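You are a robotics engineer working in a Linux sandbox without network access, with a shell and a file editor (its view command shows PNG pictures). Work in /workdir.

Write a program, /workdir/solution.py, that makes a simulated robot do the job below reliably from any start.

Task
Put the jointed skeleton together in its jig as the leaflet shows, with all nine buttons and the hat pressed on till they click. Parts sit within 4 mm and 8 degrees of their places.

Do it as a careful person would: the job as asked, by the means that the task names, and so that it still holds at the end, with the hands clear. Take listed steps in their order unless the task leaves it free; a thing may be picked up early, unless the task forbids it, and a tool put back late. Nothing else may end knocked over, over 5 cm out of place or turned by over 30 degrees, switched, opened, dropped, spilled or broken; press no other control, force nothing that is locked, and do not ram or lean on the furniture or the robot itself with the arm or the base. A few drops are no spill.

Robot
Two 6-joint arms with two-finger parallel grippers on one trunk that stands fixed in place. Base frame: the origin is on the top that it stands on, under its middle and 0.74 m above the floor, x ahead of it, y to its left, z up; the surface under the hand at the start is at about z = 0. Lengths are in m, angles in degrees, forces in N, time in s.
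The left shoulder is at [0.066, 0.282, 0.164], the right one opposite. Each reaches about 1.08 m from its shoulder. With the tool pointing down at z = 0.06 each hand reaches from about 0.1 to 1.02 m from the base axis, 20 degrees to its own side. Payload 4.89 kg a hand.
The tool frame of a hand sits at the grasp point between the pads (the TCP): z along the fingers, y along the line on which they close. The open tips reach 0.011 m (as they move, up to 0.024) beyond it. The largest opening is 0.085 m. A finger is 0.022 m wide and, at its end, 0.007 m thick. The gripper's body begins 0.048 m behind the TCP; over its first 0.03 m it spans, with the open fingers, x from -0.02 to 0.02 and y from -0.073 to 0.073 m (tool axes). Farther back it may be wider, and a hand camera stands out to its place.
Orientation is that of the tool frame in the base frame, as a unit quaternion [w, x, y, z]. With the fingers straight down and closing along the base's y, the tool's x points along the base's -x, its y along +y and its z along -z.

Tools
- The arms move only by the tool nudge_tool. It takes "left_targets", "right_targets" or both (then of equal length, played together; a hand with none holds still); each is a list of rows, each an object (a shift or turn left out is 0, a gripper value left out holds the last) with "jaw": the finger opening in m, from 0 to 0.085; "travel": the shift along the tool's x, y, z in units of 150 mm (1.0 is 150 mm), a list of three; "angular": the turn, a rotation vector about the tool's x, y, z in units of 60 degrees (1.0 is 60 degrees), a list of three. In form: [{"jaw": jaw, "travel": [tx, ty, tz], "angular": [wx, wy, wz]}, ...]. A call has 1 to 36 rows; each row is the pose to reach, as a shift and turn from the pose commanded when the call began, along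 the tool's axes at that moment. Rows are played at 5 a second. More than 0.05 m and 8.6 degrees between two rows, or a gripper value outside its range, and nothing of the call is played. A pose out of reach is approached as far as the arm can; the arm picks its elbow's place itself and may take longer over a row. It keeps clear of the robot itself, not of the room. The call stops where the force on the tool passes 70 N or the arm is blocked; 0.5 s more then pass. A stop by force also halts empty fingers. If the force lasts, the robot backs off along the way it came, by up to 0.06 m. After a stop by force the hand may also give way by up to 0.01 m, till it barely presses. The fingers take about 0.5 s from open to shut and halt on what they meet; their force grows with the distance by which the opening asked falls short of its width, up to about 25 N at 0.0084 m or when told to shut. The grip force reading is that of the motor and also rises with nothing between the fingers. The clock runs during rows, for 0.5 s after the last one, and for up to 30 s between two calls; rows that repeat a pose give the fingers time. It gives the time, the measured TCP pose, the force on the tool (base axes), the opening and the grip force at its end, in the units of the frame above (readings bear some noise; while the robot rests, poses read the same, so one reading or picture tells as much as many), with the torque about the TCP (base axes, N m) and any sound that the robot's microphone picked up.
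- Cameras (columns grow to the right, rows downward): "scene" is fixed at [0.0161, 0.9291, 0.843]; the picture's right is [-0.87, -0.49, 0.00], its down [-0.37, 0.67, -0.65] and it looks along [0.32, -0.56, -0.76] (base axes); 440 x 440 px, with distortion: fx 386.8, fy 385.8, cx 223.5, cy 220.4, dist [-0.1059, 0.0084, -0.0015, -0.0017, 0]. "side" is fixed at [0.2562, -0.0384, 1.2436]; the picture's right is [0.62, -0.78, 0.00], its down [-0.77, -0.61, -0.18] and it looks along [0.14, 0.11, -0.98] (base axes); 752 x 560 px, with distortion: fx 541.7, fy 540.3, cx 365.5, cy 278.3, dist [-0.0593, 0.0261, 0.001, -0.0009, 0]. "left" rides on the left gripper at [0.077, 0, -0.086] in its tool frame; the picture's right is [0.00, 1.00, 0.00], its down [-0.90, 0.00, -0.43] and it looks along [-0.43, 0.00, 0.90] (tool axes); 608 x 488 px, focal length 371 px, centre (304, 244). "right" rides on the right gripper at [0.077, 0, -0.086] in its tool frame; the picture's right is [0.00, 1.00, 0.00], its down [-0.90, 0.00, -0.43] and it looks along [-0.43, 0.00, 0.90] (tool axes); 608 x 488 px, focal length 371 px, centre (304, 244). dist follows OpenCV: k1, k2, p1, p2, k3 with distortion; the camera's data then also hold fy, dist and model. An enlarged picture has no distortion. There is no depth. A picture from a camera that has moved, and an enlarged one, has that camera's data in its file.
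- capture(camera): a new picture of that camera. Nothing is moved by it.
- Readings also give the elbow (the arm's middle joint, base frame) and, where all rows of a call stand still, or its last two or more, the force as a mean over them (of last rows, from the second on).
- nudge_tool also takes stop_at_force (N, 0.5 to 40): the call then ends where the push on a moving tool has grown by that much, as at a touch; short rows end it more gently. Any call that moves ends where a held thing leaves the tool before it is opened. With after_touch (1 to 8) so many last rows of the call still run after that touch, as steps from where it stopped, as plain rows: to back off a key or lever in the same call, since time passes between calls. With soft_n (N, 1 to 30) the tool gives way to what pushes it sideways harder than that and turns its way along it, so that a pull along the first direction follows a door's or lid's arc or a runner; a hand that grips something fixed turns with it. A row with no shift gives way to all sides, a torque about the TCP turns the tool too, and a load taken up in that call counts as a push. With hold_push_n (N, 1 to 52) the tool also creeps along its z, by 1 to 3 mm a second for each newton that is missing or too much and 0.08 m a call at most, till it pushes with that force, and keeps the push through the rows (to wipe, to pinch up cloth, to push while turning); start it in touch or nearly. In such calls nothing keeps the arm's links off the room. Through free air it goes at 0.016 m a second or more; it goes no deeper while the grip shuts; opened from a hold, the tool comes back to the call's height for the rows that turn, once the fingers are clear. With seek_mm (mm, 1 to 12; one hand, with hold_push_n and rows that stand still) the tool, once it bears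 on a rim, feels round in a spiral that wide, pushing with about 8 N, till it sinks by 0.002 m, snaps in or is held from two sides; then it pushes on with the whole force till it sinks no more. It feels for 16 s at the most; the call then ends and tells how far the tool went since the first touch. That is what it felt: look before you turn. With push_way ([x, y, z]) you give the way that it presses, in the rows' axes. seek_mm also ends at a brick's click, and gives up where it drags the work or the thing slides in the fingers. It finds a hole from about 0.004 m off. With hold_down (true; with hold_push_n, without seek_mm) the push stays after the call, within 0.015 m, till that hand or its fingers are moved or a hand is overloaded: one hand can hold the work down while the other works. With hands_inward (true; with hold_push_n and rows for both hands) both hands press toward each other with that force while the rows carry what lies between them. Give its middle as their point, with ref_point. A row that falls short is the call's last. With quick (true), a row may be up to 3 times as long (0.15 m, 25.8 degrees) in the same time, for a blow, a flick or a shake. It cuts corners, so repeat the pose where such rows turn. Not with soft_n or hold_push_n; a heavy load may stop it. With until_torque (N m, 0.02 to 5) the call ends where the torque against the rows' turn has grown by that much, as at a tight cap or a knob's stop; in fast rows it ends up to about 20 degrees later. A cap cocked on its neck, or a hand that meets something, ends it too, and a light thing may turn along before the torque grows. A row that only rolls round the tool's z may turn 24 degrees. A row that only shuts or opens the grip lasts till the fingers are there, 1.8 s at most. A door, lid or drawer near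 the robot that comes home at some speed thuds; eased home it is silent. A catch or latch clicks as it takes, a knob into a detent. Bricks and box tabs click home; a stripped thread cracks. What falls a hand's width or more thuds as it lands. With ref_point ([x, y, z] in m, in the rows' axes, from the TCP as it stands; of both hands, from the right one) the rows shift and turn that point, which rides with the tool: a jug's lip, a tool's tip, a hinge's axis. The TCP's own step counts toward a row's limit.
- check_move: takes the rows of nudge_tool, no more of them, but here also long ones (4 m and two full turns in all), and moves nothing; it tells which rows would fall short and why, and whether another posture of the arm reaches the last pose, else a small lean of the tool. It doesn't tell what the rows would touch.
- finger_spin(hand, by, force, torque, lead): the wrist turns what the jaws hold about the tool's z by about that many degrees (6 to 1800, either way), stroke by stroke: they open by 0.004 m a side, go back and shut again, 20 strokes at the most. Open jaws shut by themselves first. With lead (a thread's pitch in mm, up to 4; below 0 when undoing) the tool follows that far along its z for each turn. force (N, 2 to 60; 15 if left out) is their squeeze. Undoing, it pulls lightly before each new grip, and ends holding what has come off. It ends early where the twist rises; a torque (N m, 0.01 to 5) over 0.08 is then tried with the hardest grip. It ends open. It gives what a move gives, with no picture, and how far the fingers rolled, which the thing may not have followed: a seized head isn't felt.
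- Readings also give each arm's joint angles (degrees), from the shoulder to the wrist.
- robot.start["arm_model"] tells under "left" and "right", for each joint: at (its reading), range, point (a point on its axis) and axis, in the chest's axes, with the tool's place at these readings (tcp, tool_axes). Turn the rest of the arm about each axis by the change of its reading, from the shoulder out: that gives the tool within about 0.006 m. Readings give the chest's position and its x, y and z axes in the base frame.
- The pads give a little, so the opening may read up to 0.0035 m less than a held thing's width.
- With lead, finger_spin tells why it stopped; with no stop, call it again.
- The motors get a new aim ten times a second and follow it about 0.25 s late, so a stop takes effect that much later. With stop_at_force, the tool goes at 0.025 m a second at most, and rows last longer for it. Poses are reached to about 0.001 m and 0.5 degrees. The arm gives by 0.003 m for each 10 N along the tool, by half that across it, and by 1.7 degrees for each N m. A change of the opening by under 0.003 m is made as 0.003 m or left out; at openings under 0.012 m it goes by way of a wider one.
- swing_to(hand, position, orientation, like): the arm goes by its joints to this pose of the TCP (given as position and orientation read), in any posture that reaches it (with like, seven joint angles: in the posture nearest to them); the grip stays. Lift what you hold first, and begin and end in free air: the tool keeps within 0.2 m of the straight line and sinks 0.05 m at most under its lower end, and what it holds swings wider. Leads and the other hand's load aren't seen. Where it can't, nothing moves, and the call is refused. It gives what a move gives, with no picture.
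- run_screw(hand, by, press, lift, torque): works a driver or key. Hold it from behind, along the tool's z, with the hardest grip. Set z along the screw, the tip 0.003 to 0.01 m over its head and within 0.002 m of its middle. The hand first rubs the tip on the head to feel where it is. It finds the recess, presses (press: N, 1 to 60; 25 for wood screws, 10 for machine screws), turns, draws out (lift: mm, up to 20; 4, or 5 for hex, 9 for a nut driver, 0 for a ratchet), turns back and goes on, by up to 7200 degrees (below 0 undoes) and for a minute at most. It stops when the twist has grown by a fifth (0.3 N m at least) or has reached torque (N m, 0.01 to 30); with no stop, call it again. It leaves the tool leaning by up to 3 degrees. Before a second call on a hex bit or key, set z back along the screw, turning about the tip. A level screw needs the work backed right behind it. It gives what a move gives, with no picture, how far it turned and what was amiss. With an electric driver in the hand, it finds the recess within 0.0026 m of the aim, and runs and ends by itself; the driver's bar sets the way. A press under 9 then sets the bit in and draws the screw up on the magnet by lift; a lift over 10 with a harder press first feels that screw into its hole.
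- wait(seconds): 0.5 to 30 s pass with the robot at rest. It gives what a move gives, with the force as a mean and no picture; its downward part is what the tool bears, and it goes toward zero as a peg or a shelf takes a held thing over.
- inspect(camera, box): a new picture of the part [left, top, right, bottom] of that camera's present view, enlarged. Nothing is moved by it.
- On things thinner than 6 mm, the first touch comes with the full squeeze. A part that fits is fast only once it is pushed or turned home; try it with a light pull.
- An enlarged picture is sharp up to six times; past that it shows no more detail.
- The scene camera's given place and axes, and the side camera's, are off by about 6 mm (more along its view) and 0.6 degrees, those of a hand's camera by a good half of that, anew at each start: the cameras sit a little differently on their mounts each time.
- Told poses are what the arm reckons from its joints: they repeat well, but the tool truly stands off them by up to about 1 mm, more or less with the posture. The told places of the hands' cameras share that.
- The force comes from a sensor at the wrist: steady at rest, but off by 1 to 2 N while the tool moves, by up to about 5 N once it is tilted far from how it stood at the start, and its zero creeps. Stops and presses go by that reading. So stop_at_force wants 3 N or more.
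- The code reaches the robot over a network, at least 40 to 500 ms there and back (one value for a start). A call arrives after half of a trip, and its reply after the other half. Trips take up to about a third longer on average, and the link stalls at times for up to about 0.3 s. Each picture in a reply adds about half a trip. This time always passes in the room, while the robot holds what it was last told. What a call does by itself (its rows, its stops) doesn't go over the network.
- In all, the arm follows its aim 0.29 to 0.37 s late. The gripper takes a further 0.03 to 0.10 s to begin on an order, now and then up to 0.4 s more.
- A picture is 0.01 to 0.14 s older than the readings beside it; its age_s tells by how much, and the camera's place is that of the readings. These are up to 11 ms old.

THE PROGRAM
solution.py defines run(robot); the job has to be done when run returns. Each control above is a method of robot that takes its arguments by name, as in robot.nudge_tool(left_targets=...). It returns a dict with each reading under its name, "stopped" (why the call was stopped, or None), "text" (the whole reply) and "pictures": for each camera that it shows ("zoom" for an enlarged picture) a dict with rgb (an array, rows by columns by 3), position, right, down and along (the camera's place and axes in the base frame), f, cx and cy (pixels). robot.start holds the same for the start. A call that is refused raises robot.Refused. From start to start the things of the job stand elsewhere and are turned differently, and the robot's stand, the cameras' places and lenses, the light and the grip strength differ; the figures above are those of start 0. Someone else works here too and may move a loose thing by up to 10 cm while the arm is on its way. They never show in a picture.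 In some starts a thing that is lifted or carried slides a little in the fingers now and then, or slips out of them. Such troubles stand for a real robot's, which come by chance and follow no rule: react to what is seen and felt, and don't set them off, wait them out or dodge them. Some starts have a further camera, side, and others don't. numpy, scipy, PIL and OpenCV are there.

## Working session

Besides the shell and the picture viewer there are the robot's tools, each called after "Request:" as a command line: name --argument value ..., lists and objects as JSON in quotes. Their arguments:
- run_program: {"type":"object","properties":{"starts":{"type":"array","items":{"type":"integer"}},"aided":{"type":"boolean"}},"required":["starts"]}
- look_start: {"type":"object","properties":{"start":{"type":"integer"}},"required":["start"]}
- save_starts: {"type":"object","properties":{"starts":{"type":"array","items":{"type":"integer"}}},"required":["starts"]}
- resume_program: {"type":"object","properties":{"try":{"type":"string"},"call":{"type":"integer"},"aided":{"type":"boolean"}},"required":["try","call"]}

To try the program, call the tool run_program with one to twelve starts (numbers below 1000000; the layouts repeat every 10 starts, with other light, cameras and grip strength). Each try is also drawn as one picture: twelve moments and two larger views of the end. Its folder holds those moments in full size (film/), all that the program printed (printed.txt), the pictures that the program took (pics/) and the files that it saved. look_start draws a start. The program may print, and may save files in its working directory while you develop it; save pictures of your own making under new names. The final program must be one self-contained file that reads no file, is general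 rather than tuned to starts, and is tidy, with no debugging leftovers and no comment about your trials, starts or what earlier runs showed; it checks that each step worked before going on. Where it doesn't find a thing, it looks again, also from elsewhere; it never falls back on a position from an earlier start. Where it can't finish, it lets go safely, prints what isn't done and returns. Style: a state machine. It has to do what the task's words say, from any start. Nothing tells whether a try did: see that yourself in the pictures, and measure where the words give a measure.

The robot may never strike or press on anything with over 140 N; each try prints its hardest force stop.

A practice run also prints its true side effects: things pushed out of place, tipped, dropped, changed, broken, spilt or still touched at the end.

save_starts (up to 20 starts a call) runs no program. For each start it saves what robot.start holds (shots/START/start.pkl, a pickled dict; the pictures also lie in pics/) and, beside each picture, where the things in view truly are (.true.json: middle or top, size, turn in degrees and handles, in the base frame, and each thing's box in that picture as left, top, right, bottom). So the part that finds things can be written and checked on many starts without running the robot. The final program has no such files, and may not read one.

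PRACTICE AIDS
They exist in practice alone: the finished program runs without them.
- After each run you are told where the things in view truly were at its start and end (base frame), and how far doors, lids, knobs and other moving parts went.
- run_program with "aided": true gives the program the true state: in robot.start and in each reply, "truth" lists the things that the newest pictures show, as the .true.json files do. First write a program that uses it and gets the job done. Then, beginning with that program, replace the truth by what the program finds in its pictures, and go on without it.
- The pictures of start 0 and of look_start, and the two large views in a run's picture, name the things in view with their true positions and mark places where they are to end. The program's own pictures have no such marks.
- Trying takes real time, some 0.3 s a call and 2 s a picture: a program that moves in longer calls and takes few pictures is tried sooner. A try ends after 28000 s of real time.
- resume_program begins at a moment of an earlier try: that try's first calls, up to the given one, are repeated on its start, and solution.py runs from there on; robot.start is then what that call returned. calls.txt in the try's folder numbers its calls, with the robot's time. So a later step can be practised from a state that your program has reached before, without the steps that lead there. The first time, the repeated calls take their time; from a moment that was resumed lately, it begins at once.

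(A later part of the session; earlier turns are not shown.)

Request:
run_program --starts '[20310,21421,22532,23643,24754,25865,26976,27087,28198,29209,30315,31428]' --aided false

```text
start 20310: the program ran to its end; ended at 1199 s after 635 calls; force stops 0; side effects: none; picture: runs/057_start20310/film.png
truly, at the start (base frame, m): rib cage middle [0.269, 0.396, 0.011], turned -6.0 degrees; forearm bone middle [0.138, 0.618, 0.011], turned 120.0 degrees; shin bone middle [0.584, 0.629, 0.011], turned -100.0 degrees; forearm bone middle [0.328, -0.19, 0.011], turned 125.0 degrees; shin bone middle [0.445, -0.187, 0.011], turned -165.0 degrees; skull middle [0.105, -0.23, 0.007], turned -104.0 degrees; upper arm bone middle [0.34, 0.672, 0.004], turned 147.0 degrees; thigh bone middle [0.605, 0.53, 0.004], turned 122.0 degrees; upper arm bone middle [0.666, -0.343, 0.004], turned 1.0 degrees; thigh bone middle [0.639, -0.139, 0.004], turned -11.0 degrees; orange button middle [0.39, 0.371, 0.006], turned 164.0 degrees; orange button middle [0.427, 0.415, 0.006], turned 71.0 degrees; orange button middle [0.592, 0.46, 0.006], turned 11.0 degrees; orange button middle [0.449, 0.513, 0.006], turned -9.0 degrees; orange button middle [0.472, -0.414, 0.006], turned -11.0 degrees; orange button middle [0.272, -0.347, 0.006], turned -72.0 degrees
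truly, at the end (base frame, m): rib cage middle [0.344, 0.128, 0.02], turned 0.0 degrees; forearm bone middle [0.448, 0.093, 0.02], turned 14.0 degrees; shin bone middle [0.286, -0.045, 0.02], turned 6.0 degrees; forearm bone middle [0.244, 0.092, 0.02], turned -8.0 degrees; shin bone middle [0.403, -0.045, 0.02], turned -4.0 degrees; skull middle [0.345, 0.227, 0.024], turned -2.0 degrees; upper arm bone middle [0.274, 0.15, 0.021], turned 132.0 degrees; thigh bone middle [0.384, 0.028, 0.021], turned 17.0 degrees; upper arm bone middle [0.415, 0.149, 0.021], turned 48.0 degrees; thigh bone middle [0.304, 0.028, 0.021], turned -17.0 degrees; orange button middle [0.344, 0.194, 0.031], turned 140.0 degrees; orange button middle [0.298, 0.172, 0.031], turned 43.0 degrees; orange button middle [0.249, 0.127, 0.031], turned -50.0 degrees; orange button middle [0.39, 0.172, 0.031], turned -69.0 degrees; orange button middle [0.372, 0.067, 0.031], turned 50.0 degrees; orange button middle [0.292, -0.011, 0.031], turned -46.0 degrees
skull: the part doesn't go down on its seat
hat: the part doesn't go down on its seat
The skeleton is put together.

start 21421: the program ran to its end; ended at 1040 s after 681 calls; force stops 0; side effects: none; picture: runs/057_start21421/film.png
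truly, at the start (base frame, m): rib cage middle [0.194, 0.204, 0.011], turned 55.0 degrees; forearm bone middle [0.199, 0.431, 0.011], turned 47.0 degrees; shin bone middle [0.277, 0.343, 0.011], turned -81.0 degrees; forearm bone middle [0.307, -0.435, 0.011], turned 142.0 degrees; shin bone middle [0.62, -0.597, 0.011], turned -66.0 degrees; skull middle [0.498, -0.711, 0.007], turned -130.0 degrees; upper arm bone middle [0.403, 0.339, 0.004], turned 65.0 degrees; thigh bone middle [0.378, 0.214, 0.004], turned -137.0 degrees; upper arm bone middle [0.298, -0.715, 0.004], turned -65.0 degrees; thigh bone middle [0.57, -0.491, 0.004], turned -37.0 degrees; orange button middle [0.665, 0.193, 0.006], turned -120.0 degrees; orange button middle [0.459, 0.154, 0.006], turned 43.0 degrees; orange button middle [0.297, 0.422, 0.006], turned -138.0 degrees; orange button middle [0.451, 0.193, 0.006], turned -168.0 degrees; orange button middle [0.427, -0.465, 0.006], turned -142.0 degrees; orange button middle [0.146, -0.484, 0.006], turned 142.0 degrees
truly, at the end (base frame, m): rib cage middle [0.295, -0.122, 0.02], turned 0.0 degrees; forearm bone middle [0.399, -0.158, 0.02], turned 13.0 degrees; shin bone middle [0.237, -0.297, 0.02], turned 6.0 degrees; forearm bone middle [0.195, -0.158, 0.02], turned -9.0 degrees; shin bone middle [0.354, -0.296, 0.02], turned -6.0 degrees; skull middle [0.295, -0.024, 0.024], turned 0.0 degrees; upper arm bone middle [0.366, -0.101, 0.021], turned 48.0 degrees; thigh bone middle [0.255, -0.223, 0.021], turned 164.0 degrees; upper arm bone middle [0.225, -0.101, 0.021], turned 132.0 degrees; thigh bone middle [0.335, -0.223, 0.021], turned 17.0 degrees; orange button middle [0.323, -0.184, 0.031], turned 179.0 degrees;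 orange button middle [0.2, -0.123, 0.031], turned 42.0 degrees; orange button middle [0.267, -0.183, 0.031], turned -168.0 degrees; orange button middle [0.391, -0.123, 0.031], turned 162.0 degrees; orange button middle [0.296, -0.057, 0.031], turned -82.0 degrees; orange button middle [0.347, -0.262, 0.031], turned -128.0 degrees
right upper arm: the fingers didn't close on the part
The skeleton is put together.

start 22532: the program ran to its end; ended at 891 s after 577 calls; force stops 0; side effects: none; picture: runs/057_start22532/film.png
truly, at the start (base frame, m): rib cage middle [0.238, 0.418, 0.011], turned 112.0 degrees; forearm bone middle [0.565, 0.362, 0.011], turned 147.0 degrees; shin bone middle [0.486, 0.533, 0.011], turned -122.0 degrees; forearm bone middle [0.599, -0.44, 0.011], turned -6.0 degrees; shin bone middle [0.248, -0.247, 0.011], turned 83.0 degrees; skull middle [0.168, -0.099, 0.007], turned 138.0 degrees; upper arm bone middle [0.232, 0.629, 0.004], turned -158.0 degrees; thigh bone middle [0.45, 0.403, 0.004], turned 143.0 degrees; upper arm bone middle [0.502, -0.045, 0.004], turned 173.0 degrees; thigh bone middle [0.59, -0.349, 0.004], turned 99.0 degrees; orange button middle [0.6, 0.452, 0.006], turned 163.0 degrees; orange button middle [0.367, 0.398, 0.006], turned 118.0 degrees; orange button middle [0.475, -0.293, 0.006], turned -151.0 degrees; orange button middle [0.238, -0.299, 0.006], turned 10.0 degrees; orange button middle [0.433, -0.175, 0.006], turned 47.0 degrees; orange button middle [0.593, -0.237, 0.006], turned 51.0 degrees
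truly, at the end (base frame, m): rib cage middle [0.344, 0.128, 0.02], turned 0.0 degrees; forearm bone middle [0.449, 0.093, 0.02], turned 14.0 degrees; shin bone middle [0.286, -0.046, 0.02], turned 6.0 degrees; forearm bone middle [0.245, 0.091, 0.02], turned -8.0 degrees; shin bone middle [0.404, -0.047, 0.02], turned -5.0 degrees; skull middle [0.345, 0.227, 0.024], turned -2.0 degrees; upper arm bone middle [0.274, 0.149, 0.021], turned 133.0 degrees; thigh bone middle [0.304, 0.027, 0.021], turned 163.0 degrees; upper arm bone middle [0.415, 0.15, 0.021], turned -131.0 degrees; thigh bone middle [0.384, 0.027, 0.021], turned -163.0 degrees; orange button middle [0.292, -0.012, 0.031], turned 103.0 degrees; orange button middle [0.373, 0.067, 0.031], turned -104.0 degrees; orange button middle [0.317, 0.066, 0.031], turned 115.0 degrees; orange button middle [0.44, 0.127, 0.031], turned 87.0 degrees; orange button middle [0.298, 0.171, 0.031], turned -92.0 degrees; orange button middle [0.396, -0.013, 0.031], turned 41.0 degrees
left upper arm: the part doesn't go down on its seat
hat: the part doesn't go down on its seat
The skeleton is put together.

start 23643: the program ran to its end; ended at 1060 s after 682 calls; force stops 0; side effects: none; picture: runs/057_start23643/film.png
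truly, at the start (base frame, m): rib cage middle [0.073, 0.272, 0.011], turned 73.0 degrees; forearm bone middle [0.392, 0.367, 0.011], turned 143.0 degrees; shin bone middle [0.216, 0.465, 0.011], turned -63.0 degrees; forearm bone middle [0.29, -0.264, 0.011], turned 1.0 degrees; shin bone middle [0.444, -0.493, 0.011], turned -138.0 degrees; skull middle [0.177, -0.249, 0.007], turned 158.0 degrees; upper arm bone middle [0.422, 0.566, 0.004], turned -81.0 degrees; thigh bone middle [0.615, 0.481, 0.004], turned 24.0 degrees; upper arm bone middle [0.464, -0.225, 0.004], turned -24.0 degrees; thigh bone middle [0.441, -0.384, 0.004], turned 108.0 degrees; orange button middle [0.487, 0.311, 0.006], turned -154.0 degrees; orange button middle [0.662, 0.301, 0.006], turned 15.0 degrees; orange button middle [0.474, 0.201, 0.006], turned -60.0 degrees; orange button middle [0.248, 0.385, 0.006], turned 131.0 degrees; orange button middle [0.439, 0.083, 0.006], turned 99.0 degrees; orange button middle [0.304, -0.188, 0.006], turned 149.0 degrees
truly, at the end (base frame, m): rib cage middle [0.294, 0.078, 0.02], turned 0.0 degrees; forearm bone middle [0.398, 0.042, 0.02], turned 14.0 degrees; shin bone middle [0.236, -0.098, 0.02], turned 6.0 degrees; forearm bone middle [0.194, 0.042, 0.02], turned -8.0 degrees; shin bone middle [0.354, -0.097, 0.02], turned -5.0 degrees; skull middle [0.295, 0.176, 0.024], turned -2.0 degrees; upper arm bone middle [0.365, 0.099, 0.021], turned -132.0 degrees; thigh bone middle [0.254, -0.023, 0.021], turned -17.0 degrees; upper arm bone middle [0.223, 0.099, 0.021], turned -48.0 degrees; thigh bone middle [0.334, -0.023, 0.021], turned -163.0 degrees; orange button middle [0.294, 0.143, 0.031], turned 176.0 degrees; orange button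 middle [0.243, -0.063, 0.031], turned -45.0 degrees; orange button middle [0.248, 0.121, 0.031], turned -89.0 degrees; orange button middle [0.389, 0.077, 0.031], turned 102.0 degrees; orange button middle [0.266, 0.016, 0.031], turned 103.0 degrees; orange button middle [0.34, 0.121, 0.031], turned 179.0 degrees
rib cage: the part is no longer where it was
left hip button: the fingers met something on the way down
The skeleton is put together.

start 24754: the program ran to its end; ended at 853 s after 556 calls; force stops 0; side effects: none; picture: runs/057_start24754/film.png
truly, at the start (base frame, m): rib cage middle [0.27, 0.407, 0.011], turned -108.0 degrees; forearm bone middle [0.39, 0.622, 0.011], turned 117.0 degrees; shin bone middle [0.243, 0.562, 0.011], turned -169.0 degrees; forearm bone middle [0.584, -0.156, 0.011], turned -64.0 degrees; shin bone middle [0.459, -0.314, 0.011], turned 162.0 degrees; skull middle [0.223, -0.248, 0.007], turned -120.0 degrees; upper arm bone middle [0.583, 0.436, 0.004], turned 152.0 degrees; thigh bone middle [0.453, 0.407, 0.004], turned -31.0 degrees; upper arm bone middle [0.158, -0.069, 0.004], turned -98.0 degrees; thigh bone middle [0.359, -0.181, 0.004], turned -66.0 degrees; orange button middle [0.514, 0.508, 0.006], turned -107.0 degrees; orange button middle [0.498, 0.171, 0.006], turned -143.0 degrees; orange button middle [0.421, 0.558, 0.006], turned 73.0 degrees; orange button middle [0.523, 0.351, 0.006], turned -175.0 degrees; orange button middle [0.519, -0.024, 0.006], turned 49.0 degrees; orange button middle [0.446, -0.163, 0.006], turned 49.0 degrees
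truly, at the end (base frame, m): rib cage middle [0.345, 0.129, 0.02], turned 0.0 degrees; forearm bone middle [0.246, 0.092, 0.02], turned -8.0 degrees; shin bone middle [0.287, -0.046, 0.02], turned 6.0 degrees; forearm bone middle [0.448, 0.093, 0.02], turned 14.0 degrees; shin bone middle [0.403, -0.046, 0.02], turned -6.0 degrees; skull middle [0.345, 0.227, 0.024], turned 1.0 degrees; upper arm bone middle [0.275, 0.15, 0.021], turned 133.0 degrees; thigh bone middle [0.305, 0.028, 0.021], turned -16.0 degrees; upper arm bone middle [0.415, 0.15, 0.021], turned -132.0 degrees; thigh bone middle [0.385, 0.028, 0.021], turned 17.0 degrees; orange button middle [0.299, 0.173, 0.031], turned -168.0 degrees; orange button middle [0.251, 0.127, 0.031], turned -173.0 degrees; orange button middle [0.345, 0.194, 0.031], turned 13.0 degrees; orange button middle [0.391, 0.172, 0.031], turned 155.0 degrees; orange button middle [0.44, 0.128, 0.031], turned 49.0 degrees; orange button middle [0.317, 0.068, 0.031], turned 49.0 degrees
The skeleton is put together.

start 25865: the program ran to its end; ended at 1086 s after 629 calls; force stops 0; side effects: none; picture: runs/057_start25865/film.png
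truly, at the start (base frame, m): rib cage middle [0.243, 0.457, 0.011], turned 150.0 degrees; forearm bone middle [0.622, 0.404, 0.011], turned 45.0 degrees; shin bone middle [0.639, 0.582, 0.011], turned -173.0 degrees; forearm bone middle [0.093, -0.269, 0.011], turned -49.0 degrees; shin bone middle [0.299, -0.36, 0.011], turned -75.0 degrees; skull middle [0.295, -0.238, 0.007], turned -37.0 degrees; upper arm bone middle [0.179, 0.643, 0.004], turned 148.0 degrees; thigh bone middle [0.481, 0.535, 0.004], turned 152.0 degrees; upper arm bone middle [0.282, -0.444, 0.004], turned -55.0 degrees; thigh bone middle [0.464, -0.217, 0.004], turned 172.0 degrees; orange button middle [0.449, 0.68, 0.006], turned 119.0 degrees; orange button middle [0.498, 0.363, 0.006], turned -57.0 degrees; orange button middle [0.532, -0.26, 0.006], turned -35.0 degrees; orange button middle [0.431, -0.342, 0.006], turned -168.0 degrees; orange button middle [0.648, -0.154, 0.006], turned -95.0 degrees; orange button middle [0.526, -0.409, 0.006], turned 72.0 degrees
truly, at the end (base frame, m): rib cage middle [0.345, 0.129, 0.02], turned 0.0 degrees; forearm bone middle [0.245, 0.091, 0.02], turned -8.0 degrees; shin bone middle [0.286, -0.046, 0.02], turned 6.0 degrees; forearm bone middle [0.448, 0.092, 0.02], turned 14.0 degrees; shin bone middle [0.403, -0.047, 0.02], turned -6.0 degrees; skull middle [0.345, 0.227, 0.024], turned -2.0 degrees; upper arm bone middle [0.274, 0.149, 0.021], turned -47.0 degrees; thigh bone middle [0.304, 0.028, 0.021], turned 163.0 degrees; upper arm bone middle [0.415, 0.15, 0.021], turned 48.0 degrees; thigh bone middle [0.384, 0.027, 0.021], turned -164.0 degrees; orange button middle [0.344, 0.194, 0.031], turned -142.0 degrees; orange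 button middle [0.25, 0.127, 0.031], turned 28.0 degrees; orange button middle [0.39, 0.172, 0.031], turned -89.0 degrees; orange button middle [0.317, 0.067, 0.031], turned -35.0 degrees; orange button middle [0.373, 0.067, 0.031], turned -137.0 degrees; orange button middle [0.396, -0.012, 0.031], turned -66.0 degrees
right knee button: the part doesn't go down on its seat
The skeleton is put together.

start 26976: the program ran to its end; ended at 1102 s after 648 calls; force stops 0; side effects: none; picture: runs/057_start26976/film.png
truly, at the start (base frame, m): rib cage middle [0.216, 0.405, 0.011], turned 99.0 degrees; forearm bone middle [0.248, 0.626, 0.011], turned 161.0 degrees; shin bone middle [0.482, 0.48, 0.011], turned -81.0 degrees; forearm bone middle [0.292, -0.192, 0.011], turned -11.0 degrees; shin bone middle [0.504, -0.402, 0.011], turned 24.0 degrees; skull middle [0.568, -0.193, 0.007], turned -63.0 degrees; upper arm bone middle [0.489, 0.572, 0.004], turned 10.0 degrees; thigh bone middle [0.449, 0.382, 0.004], turned 27.0 degrees; upper arm bone middle [0.546, -0.273, 0.004], turned 77.0 degrees; thigh bone middle [0.404, -0.211, 0.004], turned 174.0 degrees; orange button middle [0.381, 0.382, 0.006], turned 44.0 degrees; orange button middle [0.541, 0.415, 0.006], turned -92.0 degrees; orange button middle [0.665, 0.497, 0.006], turned -164.0 degrees; orange button middle [0.613, 0.457, 0.006], turned 98.0 degrees; orange button middle [0.502, -0.323, 0.006], turned -140.0 degrees; orange button middle [0.365, -0.483, 0.006], turned 162.0 degrees
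truly, at the end (base frame, m): rib cage middle [0.344, 0.129, 0.02], turned 0.0 degrees; forearm bone middle [0.448, 0.094, 0.02], turned 14.0 degrees; shin bone middle [0.287, -0.046, 0.02], turned 6.0 degrees; forearm bone middle [0.244, 0.092, 0.02], turned -8.0 degrees; shin bone middle [0.403, -0.046, 0.02], turned -6.0 degrees; skull middle [0.345, 0.227, 0.024], turned -3.0 degrees; upper arm bone middle [0.415, 0.15, 0.021], turned -132.0 degrees; thigh bone middle [0.305, 0.028, 0.021], turned -15.0 degrees; upper arm bone middle [0.273, 0.15, 0.021], turned 133.0 degrees; thigh bone middle [0.384, 0.028, 0.021], turned -163.0 degrees; orange button middle [0.344, 0.195, 0.031], turned 9.0 degrees; orange button middle [0.298, 0.173, 0.031], turned -125.0 degrees; orange button middle [0.439, 0.129, 0.031], turned 166.0 degrees; orange button middle [0.249, 0.128, 0.031], turned 32.0 degrees; orange button middle [0.372, 0.068, 0.031], turned -113.0 degrees; orange button middle [0.294, -0.011, 0.031], turned -104.0 degrees
rib cage: the part doesn't lie right in the fingers
right upper arm: the part doesn't go down on its seat
hat: the part doesn't go down on its seat
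hat: the part doesn't go down on its seat
hat: the part doesn't go down on its seat
The skeleton is put together.

start 27087: the program ran to its end; ended at 947 s after 625 calls; force stops 0; side effects: none; picture: runs/057_start27087/film.png
truly, at the start (base frame, m): rib cage middle [0.311, 0.555, 0.011], turned 42.0 degrees; forearm bone middle [0.434, 0.395, 0.011], turned -74.0 degrees; shin bone middle [0.62, 0.569, 0.011], turned -82.0 degrees; forearm bone middle [0.313, -0.232, 0.011], turned 1.0 degrees; shin bone middle [0.647, -0.24, 0.011], turned -162.0 degrees; skull middle [0.154, -0.053, 0.007], turned 100.0 degrees; upper arm bone middle [0.449, 0.502, 0.004], turned 160.0 degrees; thigh bone middle [0.527, 0.551, 0.004], turned -15.0 degrees; upper arm bone middle [0.334, -0.408, 0.004], turned 0.0 degrees; thigh bone middle [0.507, -0.318, 0.004], turned 142.0 degrees; orange button middle [0.51, 0.233, 0.006], turned -150.0 degrees; orange button middle [0.198, 0.389, 0.006], turned 3.0 degrees; orange button middle [0.683, 0.367, 0.006], turned 80.0 degrees; orange button middle [0.59, 0.484, 0.006], turned -131.0 degrees; orange button middle [0.521, -0.433, 0.006], turned 58.0 degrees; orange button middle [0.412, -0.292, 0.006], turned -170.0 degrees
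truly, at the end (base frame, m): rib cage middle [0.345, 0.128, 0.02], turned 0.0 degrees; forearm bone middle [0.245, 0.091, 0.02], turned -8.0 degrees; shin bone middle [0.287, -0.046, 0.02], turned 6.0 degrees; forearm bone middle [0.449, 0.093, 0.02], turned 14.0 degrees; shin bone middle [0.403, -0.046, 0.02], turned -6.0 degrees; skull middle [0.345, 0.226, 0.024], turned 0.0 degrees; upper arm bone middle [0.416, 0.15, 0.021], turned 48.0 degrees; thigh bone middle [0.305, 0.028, 0.021], turned -17.0 degrees; upper arm bone middle [0.275, 0.149, 0.021], turned 132.0 degrees; thigh bone middle [0.385, 0.027, 0.021], turned -163.0 degrees; orange button middle [0.346, 0.193, 0.031], turned -152.0 degrees; orange button middle [0.293, -0.012, 0.031], turned -30.0 degrees; orange button middle [0.299, 0.172, 0.031], turned -162.0 degrees; orange button middle [0.373, 0.066, 0.031], turned 115.0 degrees; orange button middle [0.317, 0.067, 0.031], turned -140.0 degrees; orange button middle [0.25, 0.127, 0.031], turned -5.0 degrees
left shin: stopped in row 13 (left hand): the held thing left the tool; the commanded pose is now the measured one
The skeleton is put together.

start 28198: the program ran to its end; ended at 1279 s after 655 calls; force stops 0; side effects: none; picture: runs/057_start28198/film.png
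truly, at the start (base frame, m): rib cage middle [0.362, 0.426, 0.011], turned -91.0 degrees; forearm bone middle [0.49, 0.635, 0.011], turned 93.0 degrees; shin bone middle [0.218, 0.523, 0.011], turned -50.0 degrees; forearm bone middle [0.118, -0.099, 0.011], turned -65.0 degrees; shin bone middle [0.276, -0.395, 0.011], turned 57.0 degrees; skull middle [0.447, -0.163, 0.007], turned -29.0 degrees; upper arm bone middle [0.645, 0.468, 0.004], turned 47.0 degrees; thigh bone middle [0.486, 0.342, 0.004], turned 13.0 degrees; upper arm bone middle [0.503, -0.297, 0.004], turned -67.0 degrees; thigh bone middle [0.612, -0.432, 0.004], turned -129.0 degrees; orange button middle [0.506, 0.196, 0.006], turned -67.0 degrees; orange button middle [0.163, 0.383, 0.006], turned 88.0 degrees; orange button middle [0.309, 0.554, 0.006], turned 3.0 degrees; orange button middle [0.517, 0.423, 0.006], turned 39.0 degrees; orange button middle [0.645, -0.319, 0.006], turned -82.0 degrees; orange button middle [0.516, 0.0, 0.006], turned -122.0 degrees
truly, at the end (base frame, m): rib cage middle [0.345, 0.129, 0.02], turned 0.0 degrees; forearm bone middle [0.245, 0.092, 0.02], turned -8.0 degrees; shin bone middle [0.286, -0.046, 0.02], turned 6.0 degrees; forearm bone middle [0.449, 0.092, 0.02], turned 13.0 degrees; shin bone middle [0.403, -0.046, 0.02], turned -6.0 degrees; skull middle [0.345, 0.227, 0.024], turned 0.0 degrees; upper arm bone middle [0.275, 0.15, 0.021], turned -47.0 degrees; thigh bone middle [0.305, 0.028, 0.021], turned -17.0 degrees; upper arm bone middle [0.416, 0.15, 0.021], turned 47.0 degrees; thigh bone middle [0.385, 0.028, 0.021], turned -163.0 degrees; orange button middle [0.441, 0.127, 0.031], turned -68.0 degrees; orange button middle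 [0.397, -0.012, 0.031], turned 29.0 degrees; orange button middle [0.317, 0.068, 0.031], turned -87.0 degrees; orange button middle [0.373, 0.067, 0.031], turned -22.0 degrees; orange button middle [0.251, 0.128, 0.031], turned -22.0 degrees; orange button middle [0.293, -0.011, 0.031], turned 173.0 degrees
left forearm: the fingers didn't close on the part
right thigh: stopped in row 5 (right hand): the held thing left the tool; the commanded pose is now the measured one
right thigh: the part doesn't go down on its seat
right elbow button: the part doesn't lie right in the fingers
The skeleton is put together.

start 29209: the program ran to its end; ended at 831 s after 583 calls; force stops 0; side effects: none; picture: runs/057_start29209/film.png
truly, at the start (base frame, m): rib cage middle [0.272, 0.412, 0.011], turned -13.0 degrees; forearm bone middle [0.513, 0.17, 0.011], turned 17.0 degrees; shin bone middle [0.67, 0.352, 0.011], turned -157.0 degrees; forearm bone middle [0.599, -0.349, 0.011], turned -35.0 degrees; shin bone middle [0.654, -0.463, 0.011], turned -72.0 degrees; skull middle [0.392, -0.211, 0.007], turned -89.0 degrees; upper arm bone middle [0.581, 0.41, 0.004], turned 35.0 degrees; thigh bone middle [0.561, 0.327, 0.004], turned 87.0 degrees; upper arm bone middle [0.291, -0.284, 0.004], turned 162.0 degrees; thigh bone middle [0.39, -0.367, 0.004], turned 97.0 degrees; orange button middle [0.49, 0.423, 0.006], turned -22.0 degrees; orange button middle [0.427, 0.34, 0.006], turned -67.0 degrees; orange button middle [0.612, 0.487, 0.006], turned 78.0 degrees; orange button middle [0.467, 0.481, 0.006], turned -135.0 degrees; orange button middle [0.174, -0.242, 0.006], turned 5.0 degrees; orange button middle [0.454, -0.297, 0.006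], turned 4.0 degrees
truly, at the end (base frame, m): rib cage middle [0.345, 0.079, 0.02], turned -1.0 degrees; forearm bone middle [0.449, 0.043, 0.02], turned 14.0 degrees; shin bone middle [0.286, -0.095, 0.02], turned 6.0 degrees; forearm bone middle [0.245, 0.043, 0.02], turned -8.0 degrees; shin bone middle [0.403, -0.095, 0.02], turned -6.0 degrees; skull middle [0.346, 0.177, 0.024], turned -1.0 degrees; upper arm bone middle [0.274, 0.1, 0.021], turned -48.0 degrees; thigh bone middle [0.384, -0.022, 0.021], turned 18.0 degrees; upper arm bone middle [0.416, 0.1, 0.021], turned -132.0 degrees; thigh bone middle [0.304, -0.022, 0.021], turned 163.0 degrees; orange button middle [0.391, 0.122, 0.031], turned -52.0 degrees; orange button middle [0.345, 0.144, 0.031], turned -97.0 degrees; orange button middle [0.299, 0.123, 0.031], turned 167.0 degrees; orange button middle [0.292, -0.061, 0.031], turned 34.0 degrees; orange button middle [0.316, 0.018, 0.031], turned 3.0 degrees; orange button middle [0.372, 0.017, 0.031], turned 127.0 degrees
left shin: stopped in row 5 (left hand): the held thing left the tool; the commanded pose is now the measured one
right thigh: the fingers didn't close on the part
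The skeleton is put together.

start 30315: the program ran to its end; ended at 1146 s after 677 calls; force stops 0; side effects: none; picture: runs/057_start30315/film.png
truly, at the start (base frame, m): rib cage middle [0.242, 0.457, 0.011], turned 150.0 degrees; forearm bone middle [0.622, 0.404, 0.011], turned 45.0 degrees; shin bone middle [0.638, 0.582, 0.011], turned -173.0 degrees; forearm bone middle [0.094, -0.269, 0.011], turned -49.0 degrees; shin bone middle [0.299, -0.36, 0.011], turned -75.0 degrees; skull middle [0.295, -0.238, 0.007], turned -37.0 degrees; upper arm bone middle [0.178, 0.644, 0.004], turned 148.0 degrees; thigh bone middle [0.481, 0.535, 0.004], turned 152.0 degrees; upper arm bone middle [0.282, -0.444, 0.004], turned -55.0 degrees; thigh bone middle [0.464, -0.216, 0.004], turned 172.0 degrees; orange button middle [0.397, 0.485, 0.006], turned -23.0 degrees; orange button middle [0.356, 0.524, 0.006], turned -82.0 degrees; orange button middle [0.449, 0.68, 0.006], turned 119.0 degrees; orange button middle [0.533, -0.26, 0.006], turned -35.0 degrees; orange button middle [0.431, -0.342, 0.006], turned -168.0 degrees; orange button middle [0.648, -0.154, 0.006], turned -95.0 degrees
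truly, at the end (base frame, m): rib cage middle [0.344, 0.128, 0.02], turned 0.0 degrees; forearm bone middle [0.244, 0.09, 0.02], turned -9.0 degrees; shin bone middle [0.286, -0.046, 0.02], turned 6.0 degrees; forearm bone middle [0.448, 0.093, 0.02], turned 15.0 degrees; shin bone middle [0.404, -0.047, 0.02], turned -7.0 degrees; skull middle [0.345, 0.226, 0.024], turned -2.0 degrees; upper arm bone middle [0.274, 0.149, 0.021], turned -46.0 degrees; thigh bone middle [0.304, 0.028, 0.021], turned 164.0 degrees; upper arm bone middle [0.415, 0.15, 0.021], turned 49.0 degrees; thigh bone middle [0.385, 0.027, 0.021], turned -162.0 degrees; orange button middle [0.298, 0.172, 0.031], turned -84.0 degrees; orange button middle [0.344, 0.194, 0.031], turned -139.0 degrees; orange button middle [0.25, 0.126, 0.031], turned 27.0 degrees; orange button middle [0.39, 0.172, 0.031], turned -86.0 degrees; orange button middle [0.316, 0.067, 0.031], turned -30.0 degrees; orange button middle [0.372, 0.067, 0.031], turned -138.0 degrees
rib cage: the part is no longer where it was
left upper arm: stopped in row 4 (left hand): the held thing left the tool; the commanded pose is now the measured one
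left elbow button: the part doesn't go down on its seat
The skeleton is put together.

start 31428: the program ran to its end; ended at 980 s after 614 calls; force stops 0; side effects: none; picture: runs/057_start31428/film.png
truly, at the start (base frame, m): rib cage middle [0.362, 0.426, 0.011], turned -91.0 degrees; forearm bone middle [0.49, 0.635, 0.011], turned 93.0 degrees; shin bone middle [0.218, 0.523, 0.011], turned -50.0 degrees; forearm bone middle [0.118, -0.099, 0.011], turned -65.0 degrees; shin bone middle [0.276, -0.395, 0.011], turned 57.0 degrees; skull middle [0.447, -0.163, 0.007], turned -29.0 degrees; upper arm bone middle [0.645, 0.468, 0.004], turned 47.0 degrees; thigh bone middle [0.486, 0.342, 0.004], turned 13.0 degrees; upper arm bone middle [0.503, -0.297, 0.004], turned -67.0 degrees; thigh bone middle [0.612, -0.432, 0.004], turned -129.0 degrees; orange button middle [0.506, 0.196, 0.006], turned -67.0 degrees; orange button middle [0.163, 0.383, 0.006], turned 88.0 degrees; orange button middle [0.309, 0.554, 0.006], turned 3.0 degrees; orange button middle [0.517, 0.423, 0.006], turned 39.0 degrees; orange button middle [0.645, -0.319, 0.006], turned -82.0 degrees; orange button middle [0.516, 0.0, 0.006], turned -122.0 degrees
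truly, at the end (base frame, m): rib cage middle [0.346, 0.128, 0.02], turned 0.0 degrees; forearm bone middle [0.448, 0.091, 0.02], turned 14.0 degrees; shin bone middle [0.286, -0.047, 0.02], turned 6.0 degrees; forearm bone middle [0.245, 0.092, 0.02], turned -7.0 degrees; shin bone middle [0.404, -0.047, 0.02], turned -6.0 degrees; skull middle [0.346, 0.226, 0.024], turned 0.0 degrees; upper arm bone middle [0.275, 0.15, 0.021], turned -49.0 degrees; thigh bone middle [0.305, 0.027, 0.021], turned -17.0 degrees; upper arm bone middle [0.416, 0.149, 0.021], turned 47.0 degrees; thigh bone middle [0.386, 0.027, 0.021], turned -163.0 degrees; orange button middle [0.318, 0.067, 0.031], turned -68.0 degrees; orange button middle [0.398, -0.012, 0.031], turned 27.0 degrees; orange button middle [0.374, 0.066, 0.031], turned -88.0 degrees; orange button middle [0.293, -0.012, 0.031], turned -21.0 degrees; orange button middle [0.25, 0.127, 0.031], turned -20.0 degrees; orange button middle [0.44, 0.126, 0.031], turned -122.0 degrees
right elbow button: the part is no longer where it was
right elbow button: the part is no longer where it was
The skeleton is put together.
```

```bash
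cd /workdir && python3 dev/ends.py 057 && cat dev/ends.py | head -40
```

```text
import sys,glob,cv2,json,numpy as np
ims=[]
for d in sorted(glob.glob(f'/workdir/runs/{sys.argv[1]}_start*'),key=lambda d:int(d.split('start')[-1])):
    fs=sorted(glob.glob(d+'/pics/*.png'),key=lambda f:int(f.split('/')[-1].split('_')[0]))
    ov=[f for f in fs if 'zoom' not in f and json.load(open(f[:-4]+'.json'))['position'][2]>0.3]
    # the last overview that shows much orange
    def orange(f):
        im=cv2.imread(f).astype(int); m=np.uint8((im[...,2]>1.7*im[...,1])&(im[...,2]>90)); n,_,st,_=cv2.connectedComponentsWithStats(m); return ((st[1:,4]>80)&(st[1:,4]<900)).sum()
    f=max(ov[-4:][::-1],key=lambda f:min(orange(f),9))
    a=cv2.resize(cv2.imread(f),(380,305),interpolation=cv2.INTER_AREA); b=cv2.resize(cv2.imread(fs[-1])[:, 130:478],(218,305),interpolation=cv2.INTER_AREA)
    im=np.hstack([a,b]); cv2.putText(im,d.split('start')[-1],(4,16),0,0.55,(0,255,255),2); ims.append(im)
while len(ims)%3: ims.append(0*ims[0])
cv2.imwrite('/tmp/g.png',np.vstack([np.hstack(ims[i:i+3]) for i in range(0,len(ims),3)]))
```

View /tmp/g.png

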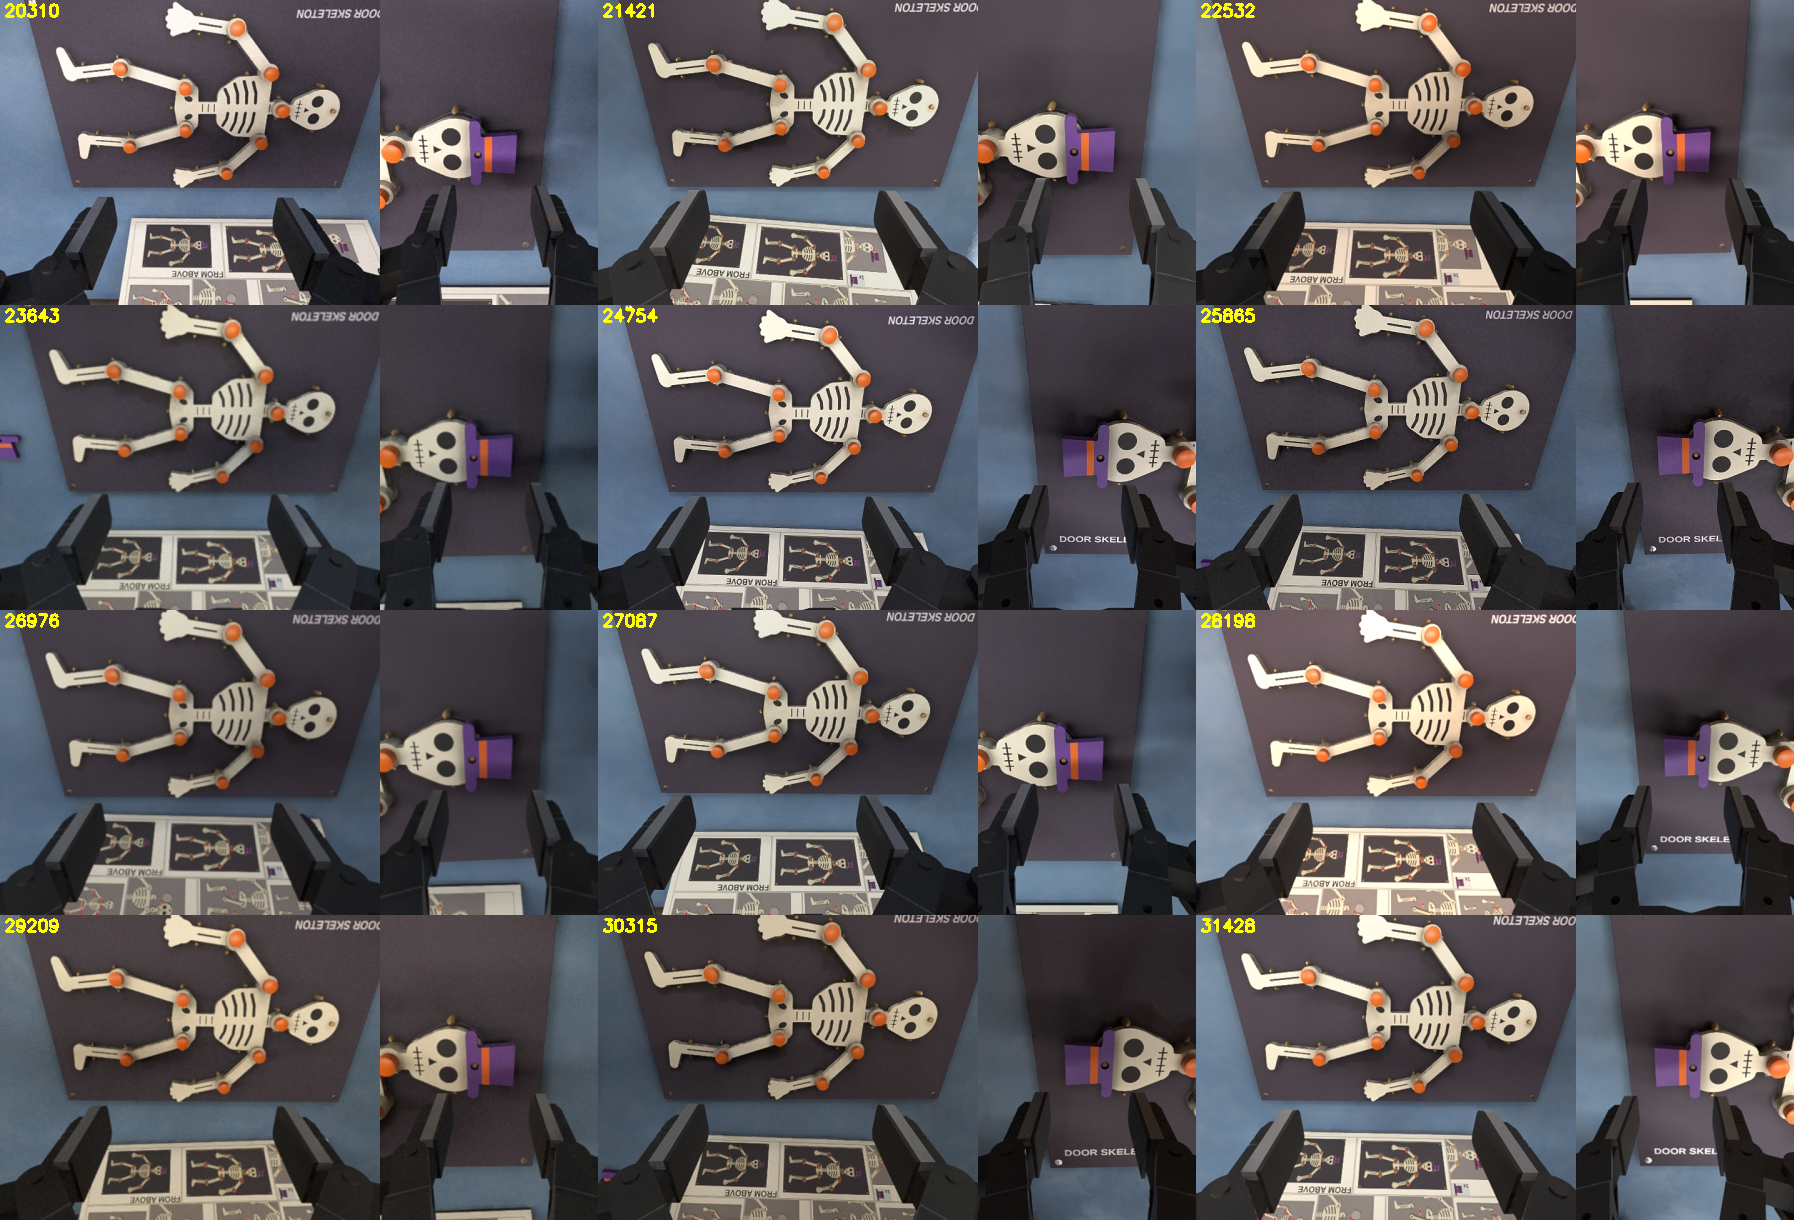

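View /workdir/runs/057_start26976/film.png

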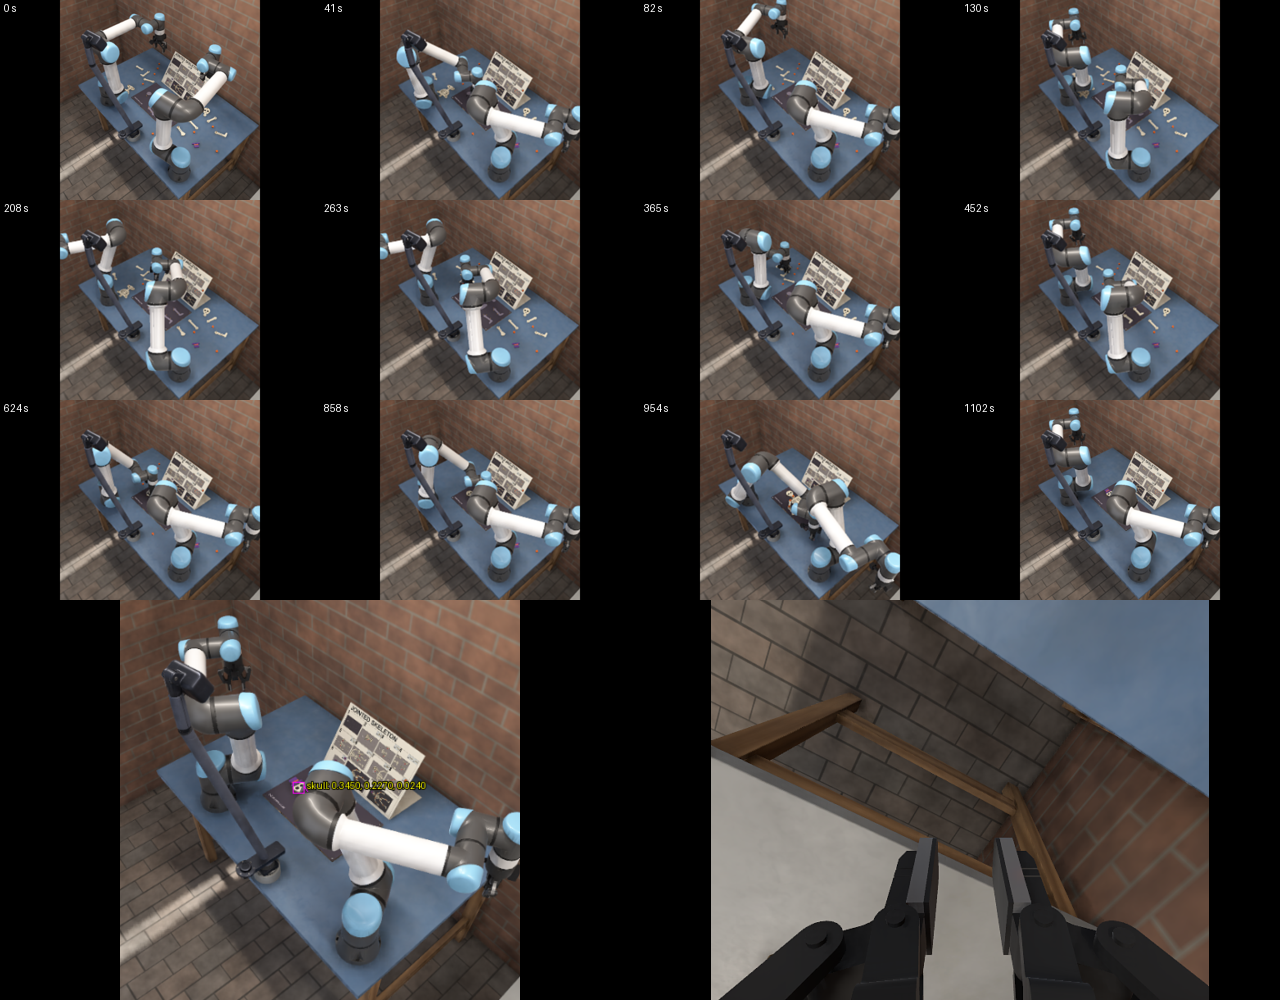

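```bash
cd /workdir && ls runs/057_start26976 && tail -75 runs/057_start26976/calls.txt | cut -c1-170 | head -75; cmp solution.py /tmp/solution_v14.py && echo same; cat runs/057_start*/printed.txt | sed 's/^[^:]*: //; s/row [0-9]* ([a-z]* hand)//' | cut -c1-60 | sort | uniq -c
```

```text
calls.txt
film
film.png
pics
printed.txt
solution.py
574 987.7 s nudge_tool
575 988.0 s capture
576 989.0 s check_move
577 993.3 s nudge_tool
578 993.6 s check_move
579 998.6 s nudge_tool
580 1001.5 s nudge_tool
581 1001.8 s inspect
582 1002.3 s check_move
583 1004.0 s nudge_tool
584 1005.4 s nudge_tool
585 1006.7 s nudge_tool
586 1008.0 s nudge_tool
587 1009.9 s nudge_tool
588 1011.4 s nudge_tool
589 1013.3 s nudge_tool
590 1013.6 s check_move
591 1018.5 s nudge_tool
592 1021.6 s nudge_tool
593 1021.9 s capture
594 1023.6 s nudge_tool
595 1024.9 s nudge_tool
596 1026.7 s nudge_tool
597 1028.0 s nudge_tool
598 1029.5 s nudge_tool
599 1029.8 s check_move
600 1031.1 s nudge_tool
601 1031.4 s capture
602 1033.0 s nudge_tool
603 1034.3 s nudge_tool
604 1036.1 s nudge_tool
605 1037.4 s nudge_tool
606 1038.9 s nudge_tool
607 1039.2 s check_move
608 1040.5 s nudge_tool
609 1040.8 s capture
610 1042.4 s nudge_tool
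611 1043.7 s nudge_tool
612 1045.0 s nudge_tool
613 1046.4 s nudge_tool
614 1048.2 s nudge_tool
615 1049.5 s nudge_tool
616 1051.0 s nudge_tool
617 1051.4 s check_move
618 1053.9 s nudge_tool
619 1055.4 s nudge_tool
620 1058.3 s nudge_tool
621 1060.4 s nudge_tool
622 1062.1 s nudge_tool
623 1062.4 s check_move
624 1066.8 s nudge_tool
625 1067.1 s check_move
626 1070.4 s nudge_tool
627 1070.7 s capture
628 1071.6 s check_move
629 1074.9 s nudge_tool
630 1075.2 s inspect
631 1075.8 s check_move
632 1077.5 s nudge_tool
633 1078.8 s nudge_tool
634 1080.1 s nudge_tool
635 1081.4 s nudge_tool
636 1083.3 s nudge_tool
637 1084.8 s nudge_tool
638 1086.7 s nudge_tool
639 1087.0 s check_move
640 1089.5 s nudge_tool
641 1089.8 s capture
642 1091.4 s nudge_tool
643 1093.6 s nudge_tool
644 1095.3 s nudge_tool
645 1097.0 s nudge_tool
646 1097.3 s capture
647 1097.9 s check_move
648 1101.5 s nudge_tool
same
     12 The skeleton is put together.
      4 stopped in : the held thing left the tool; the commanded pos
      3 the fingers didn't close on the part
      1 the fingers met something on the way down
     11 the part doesn't go down on its seat
      2 the part doesn't lie right in the fingers
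      4 the part is no longer where it was
```

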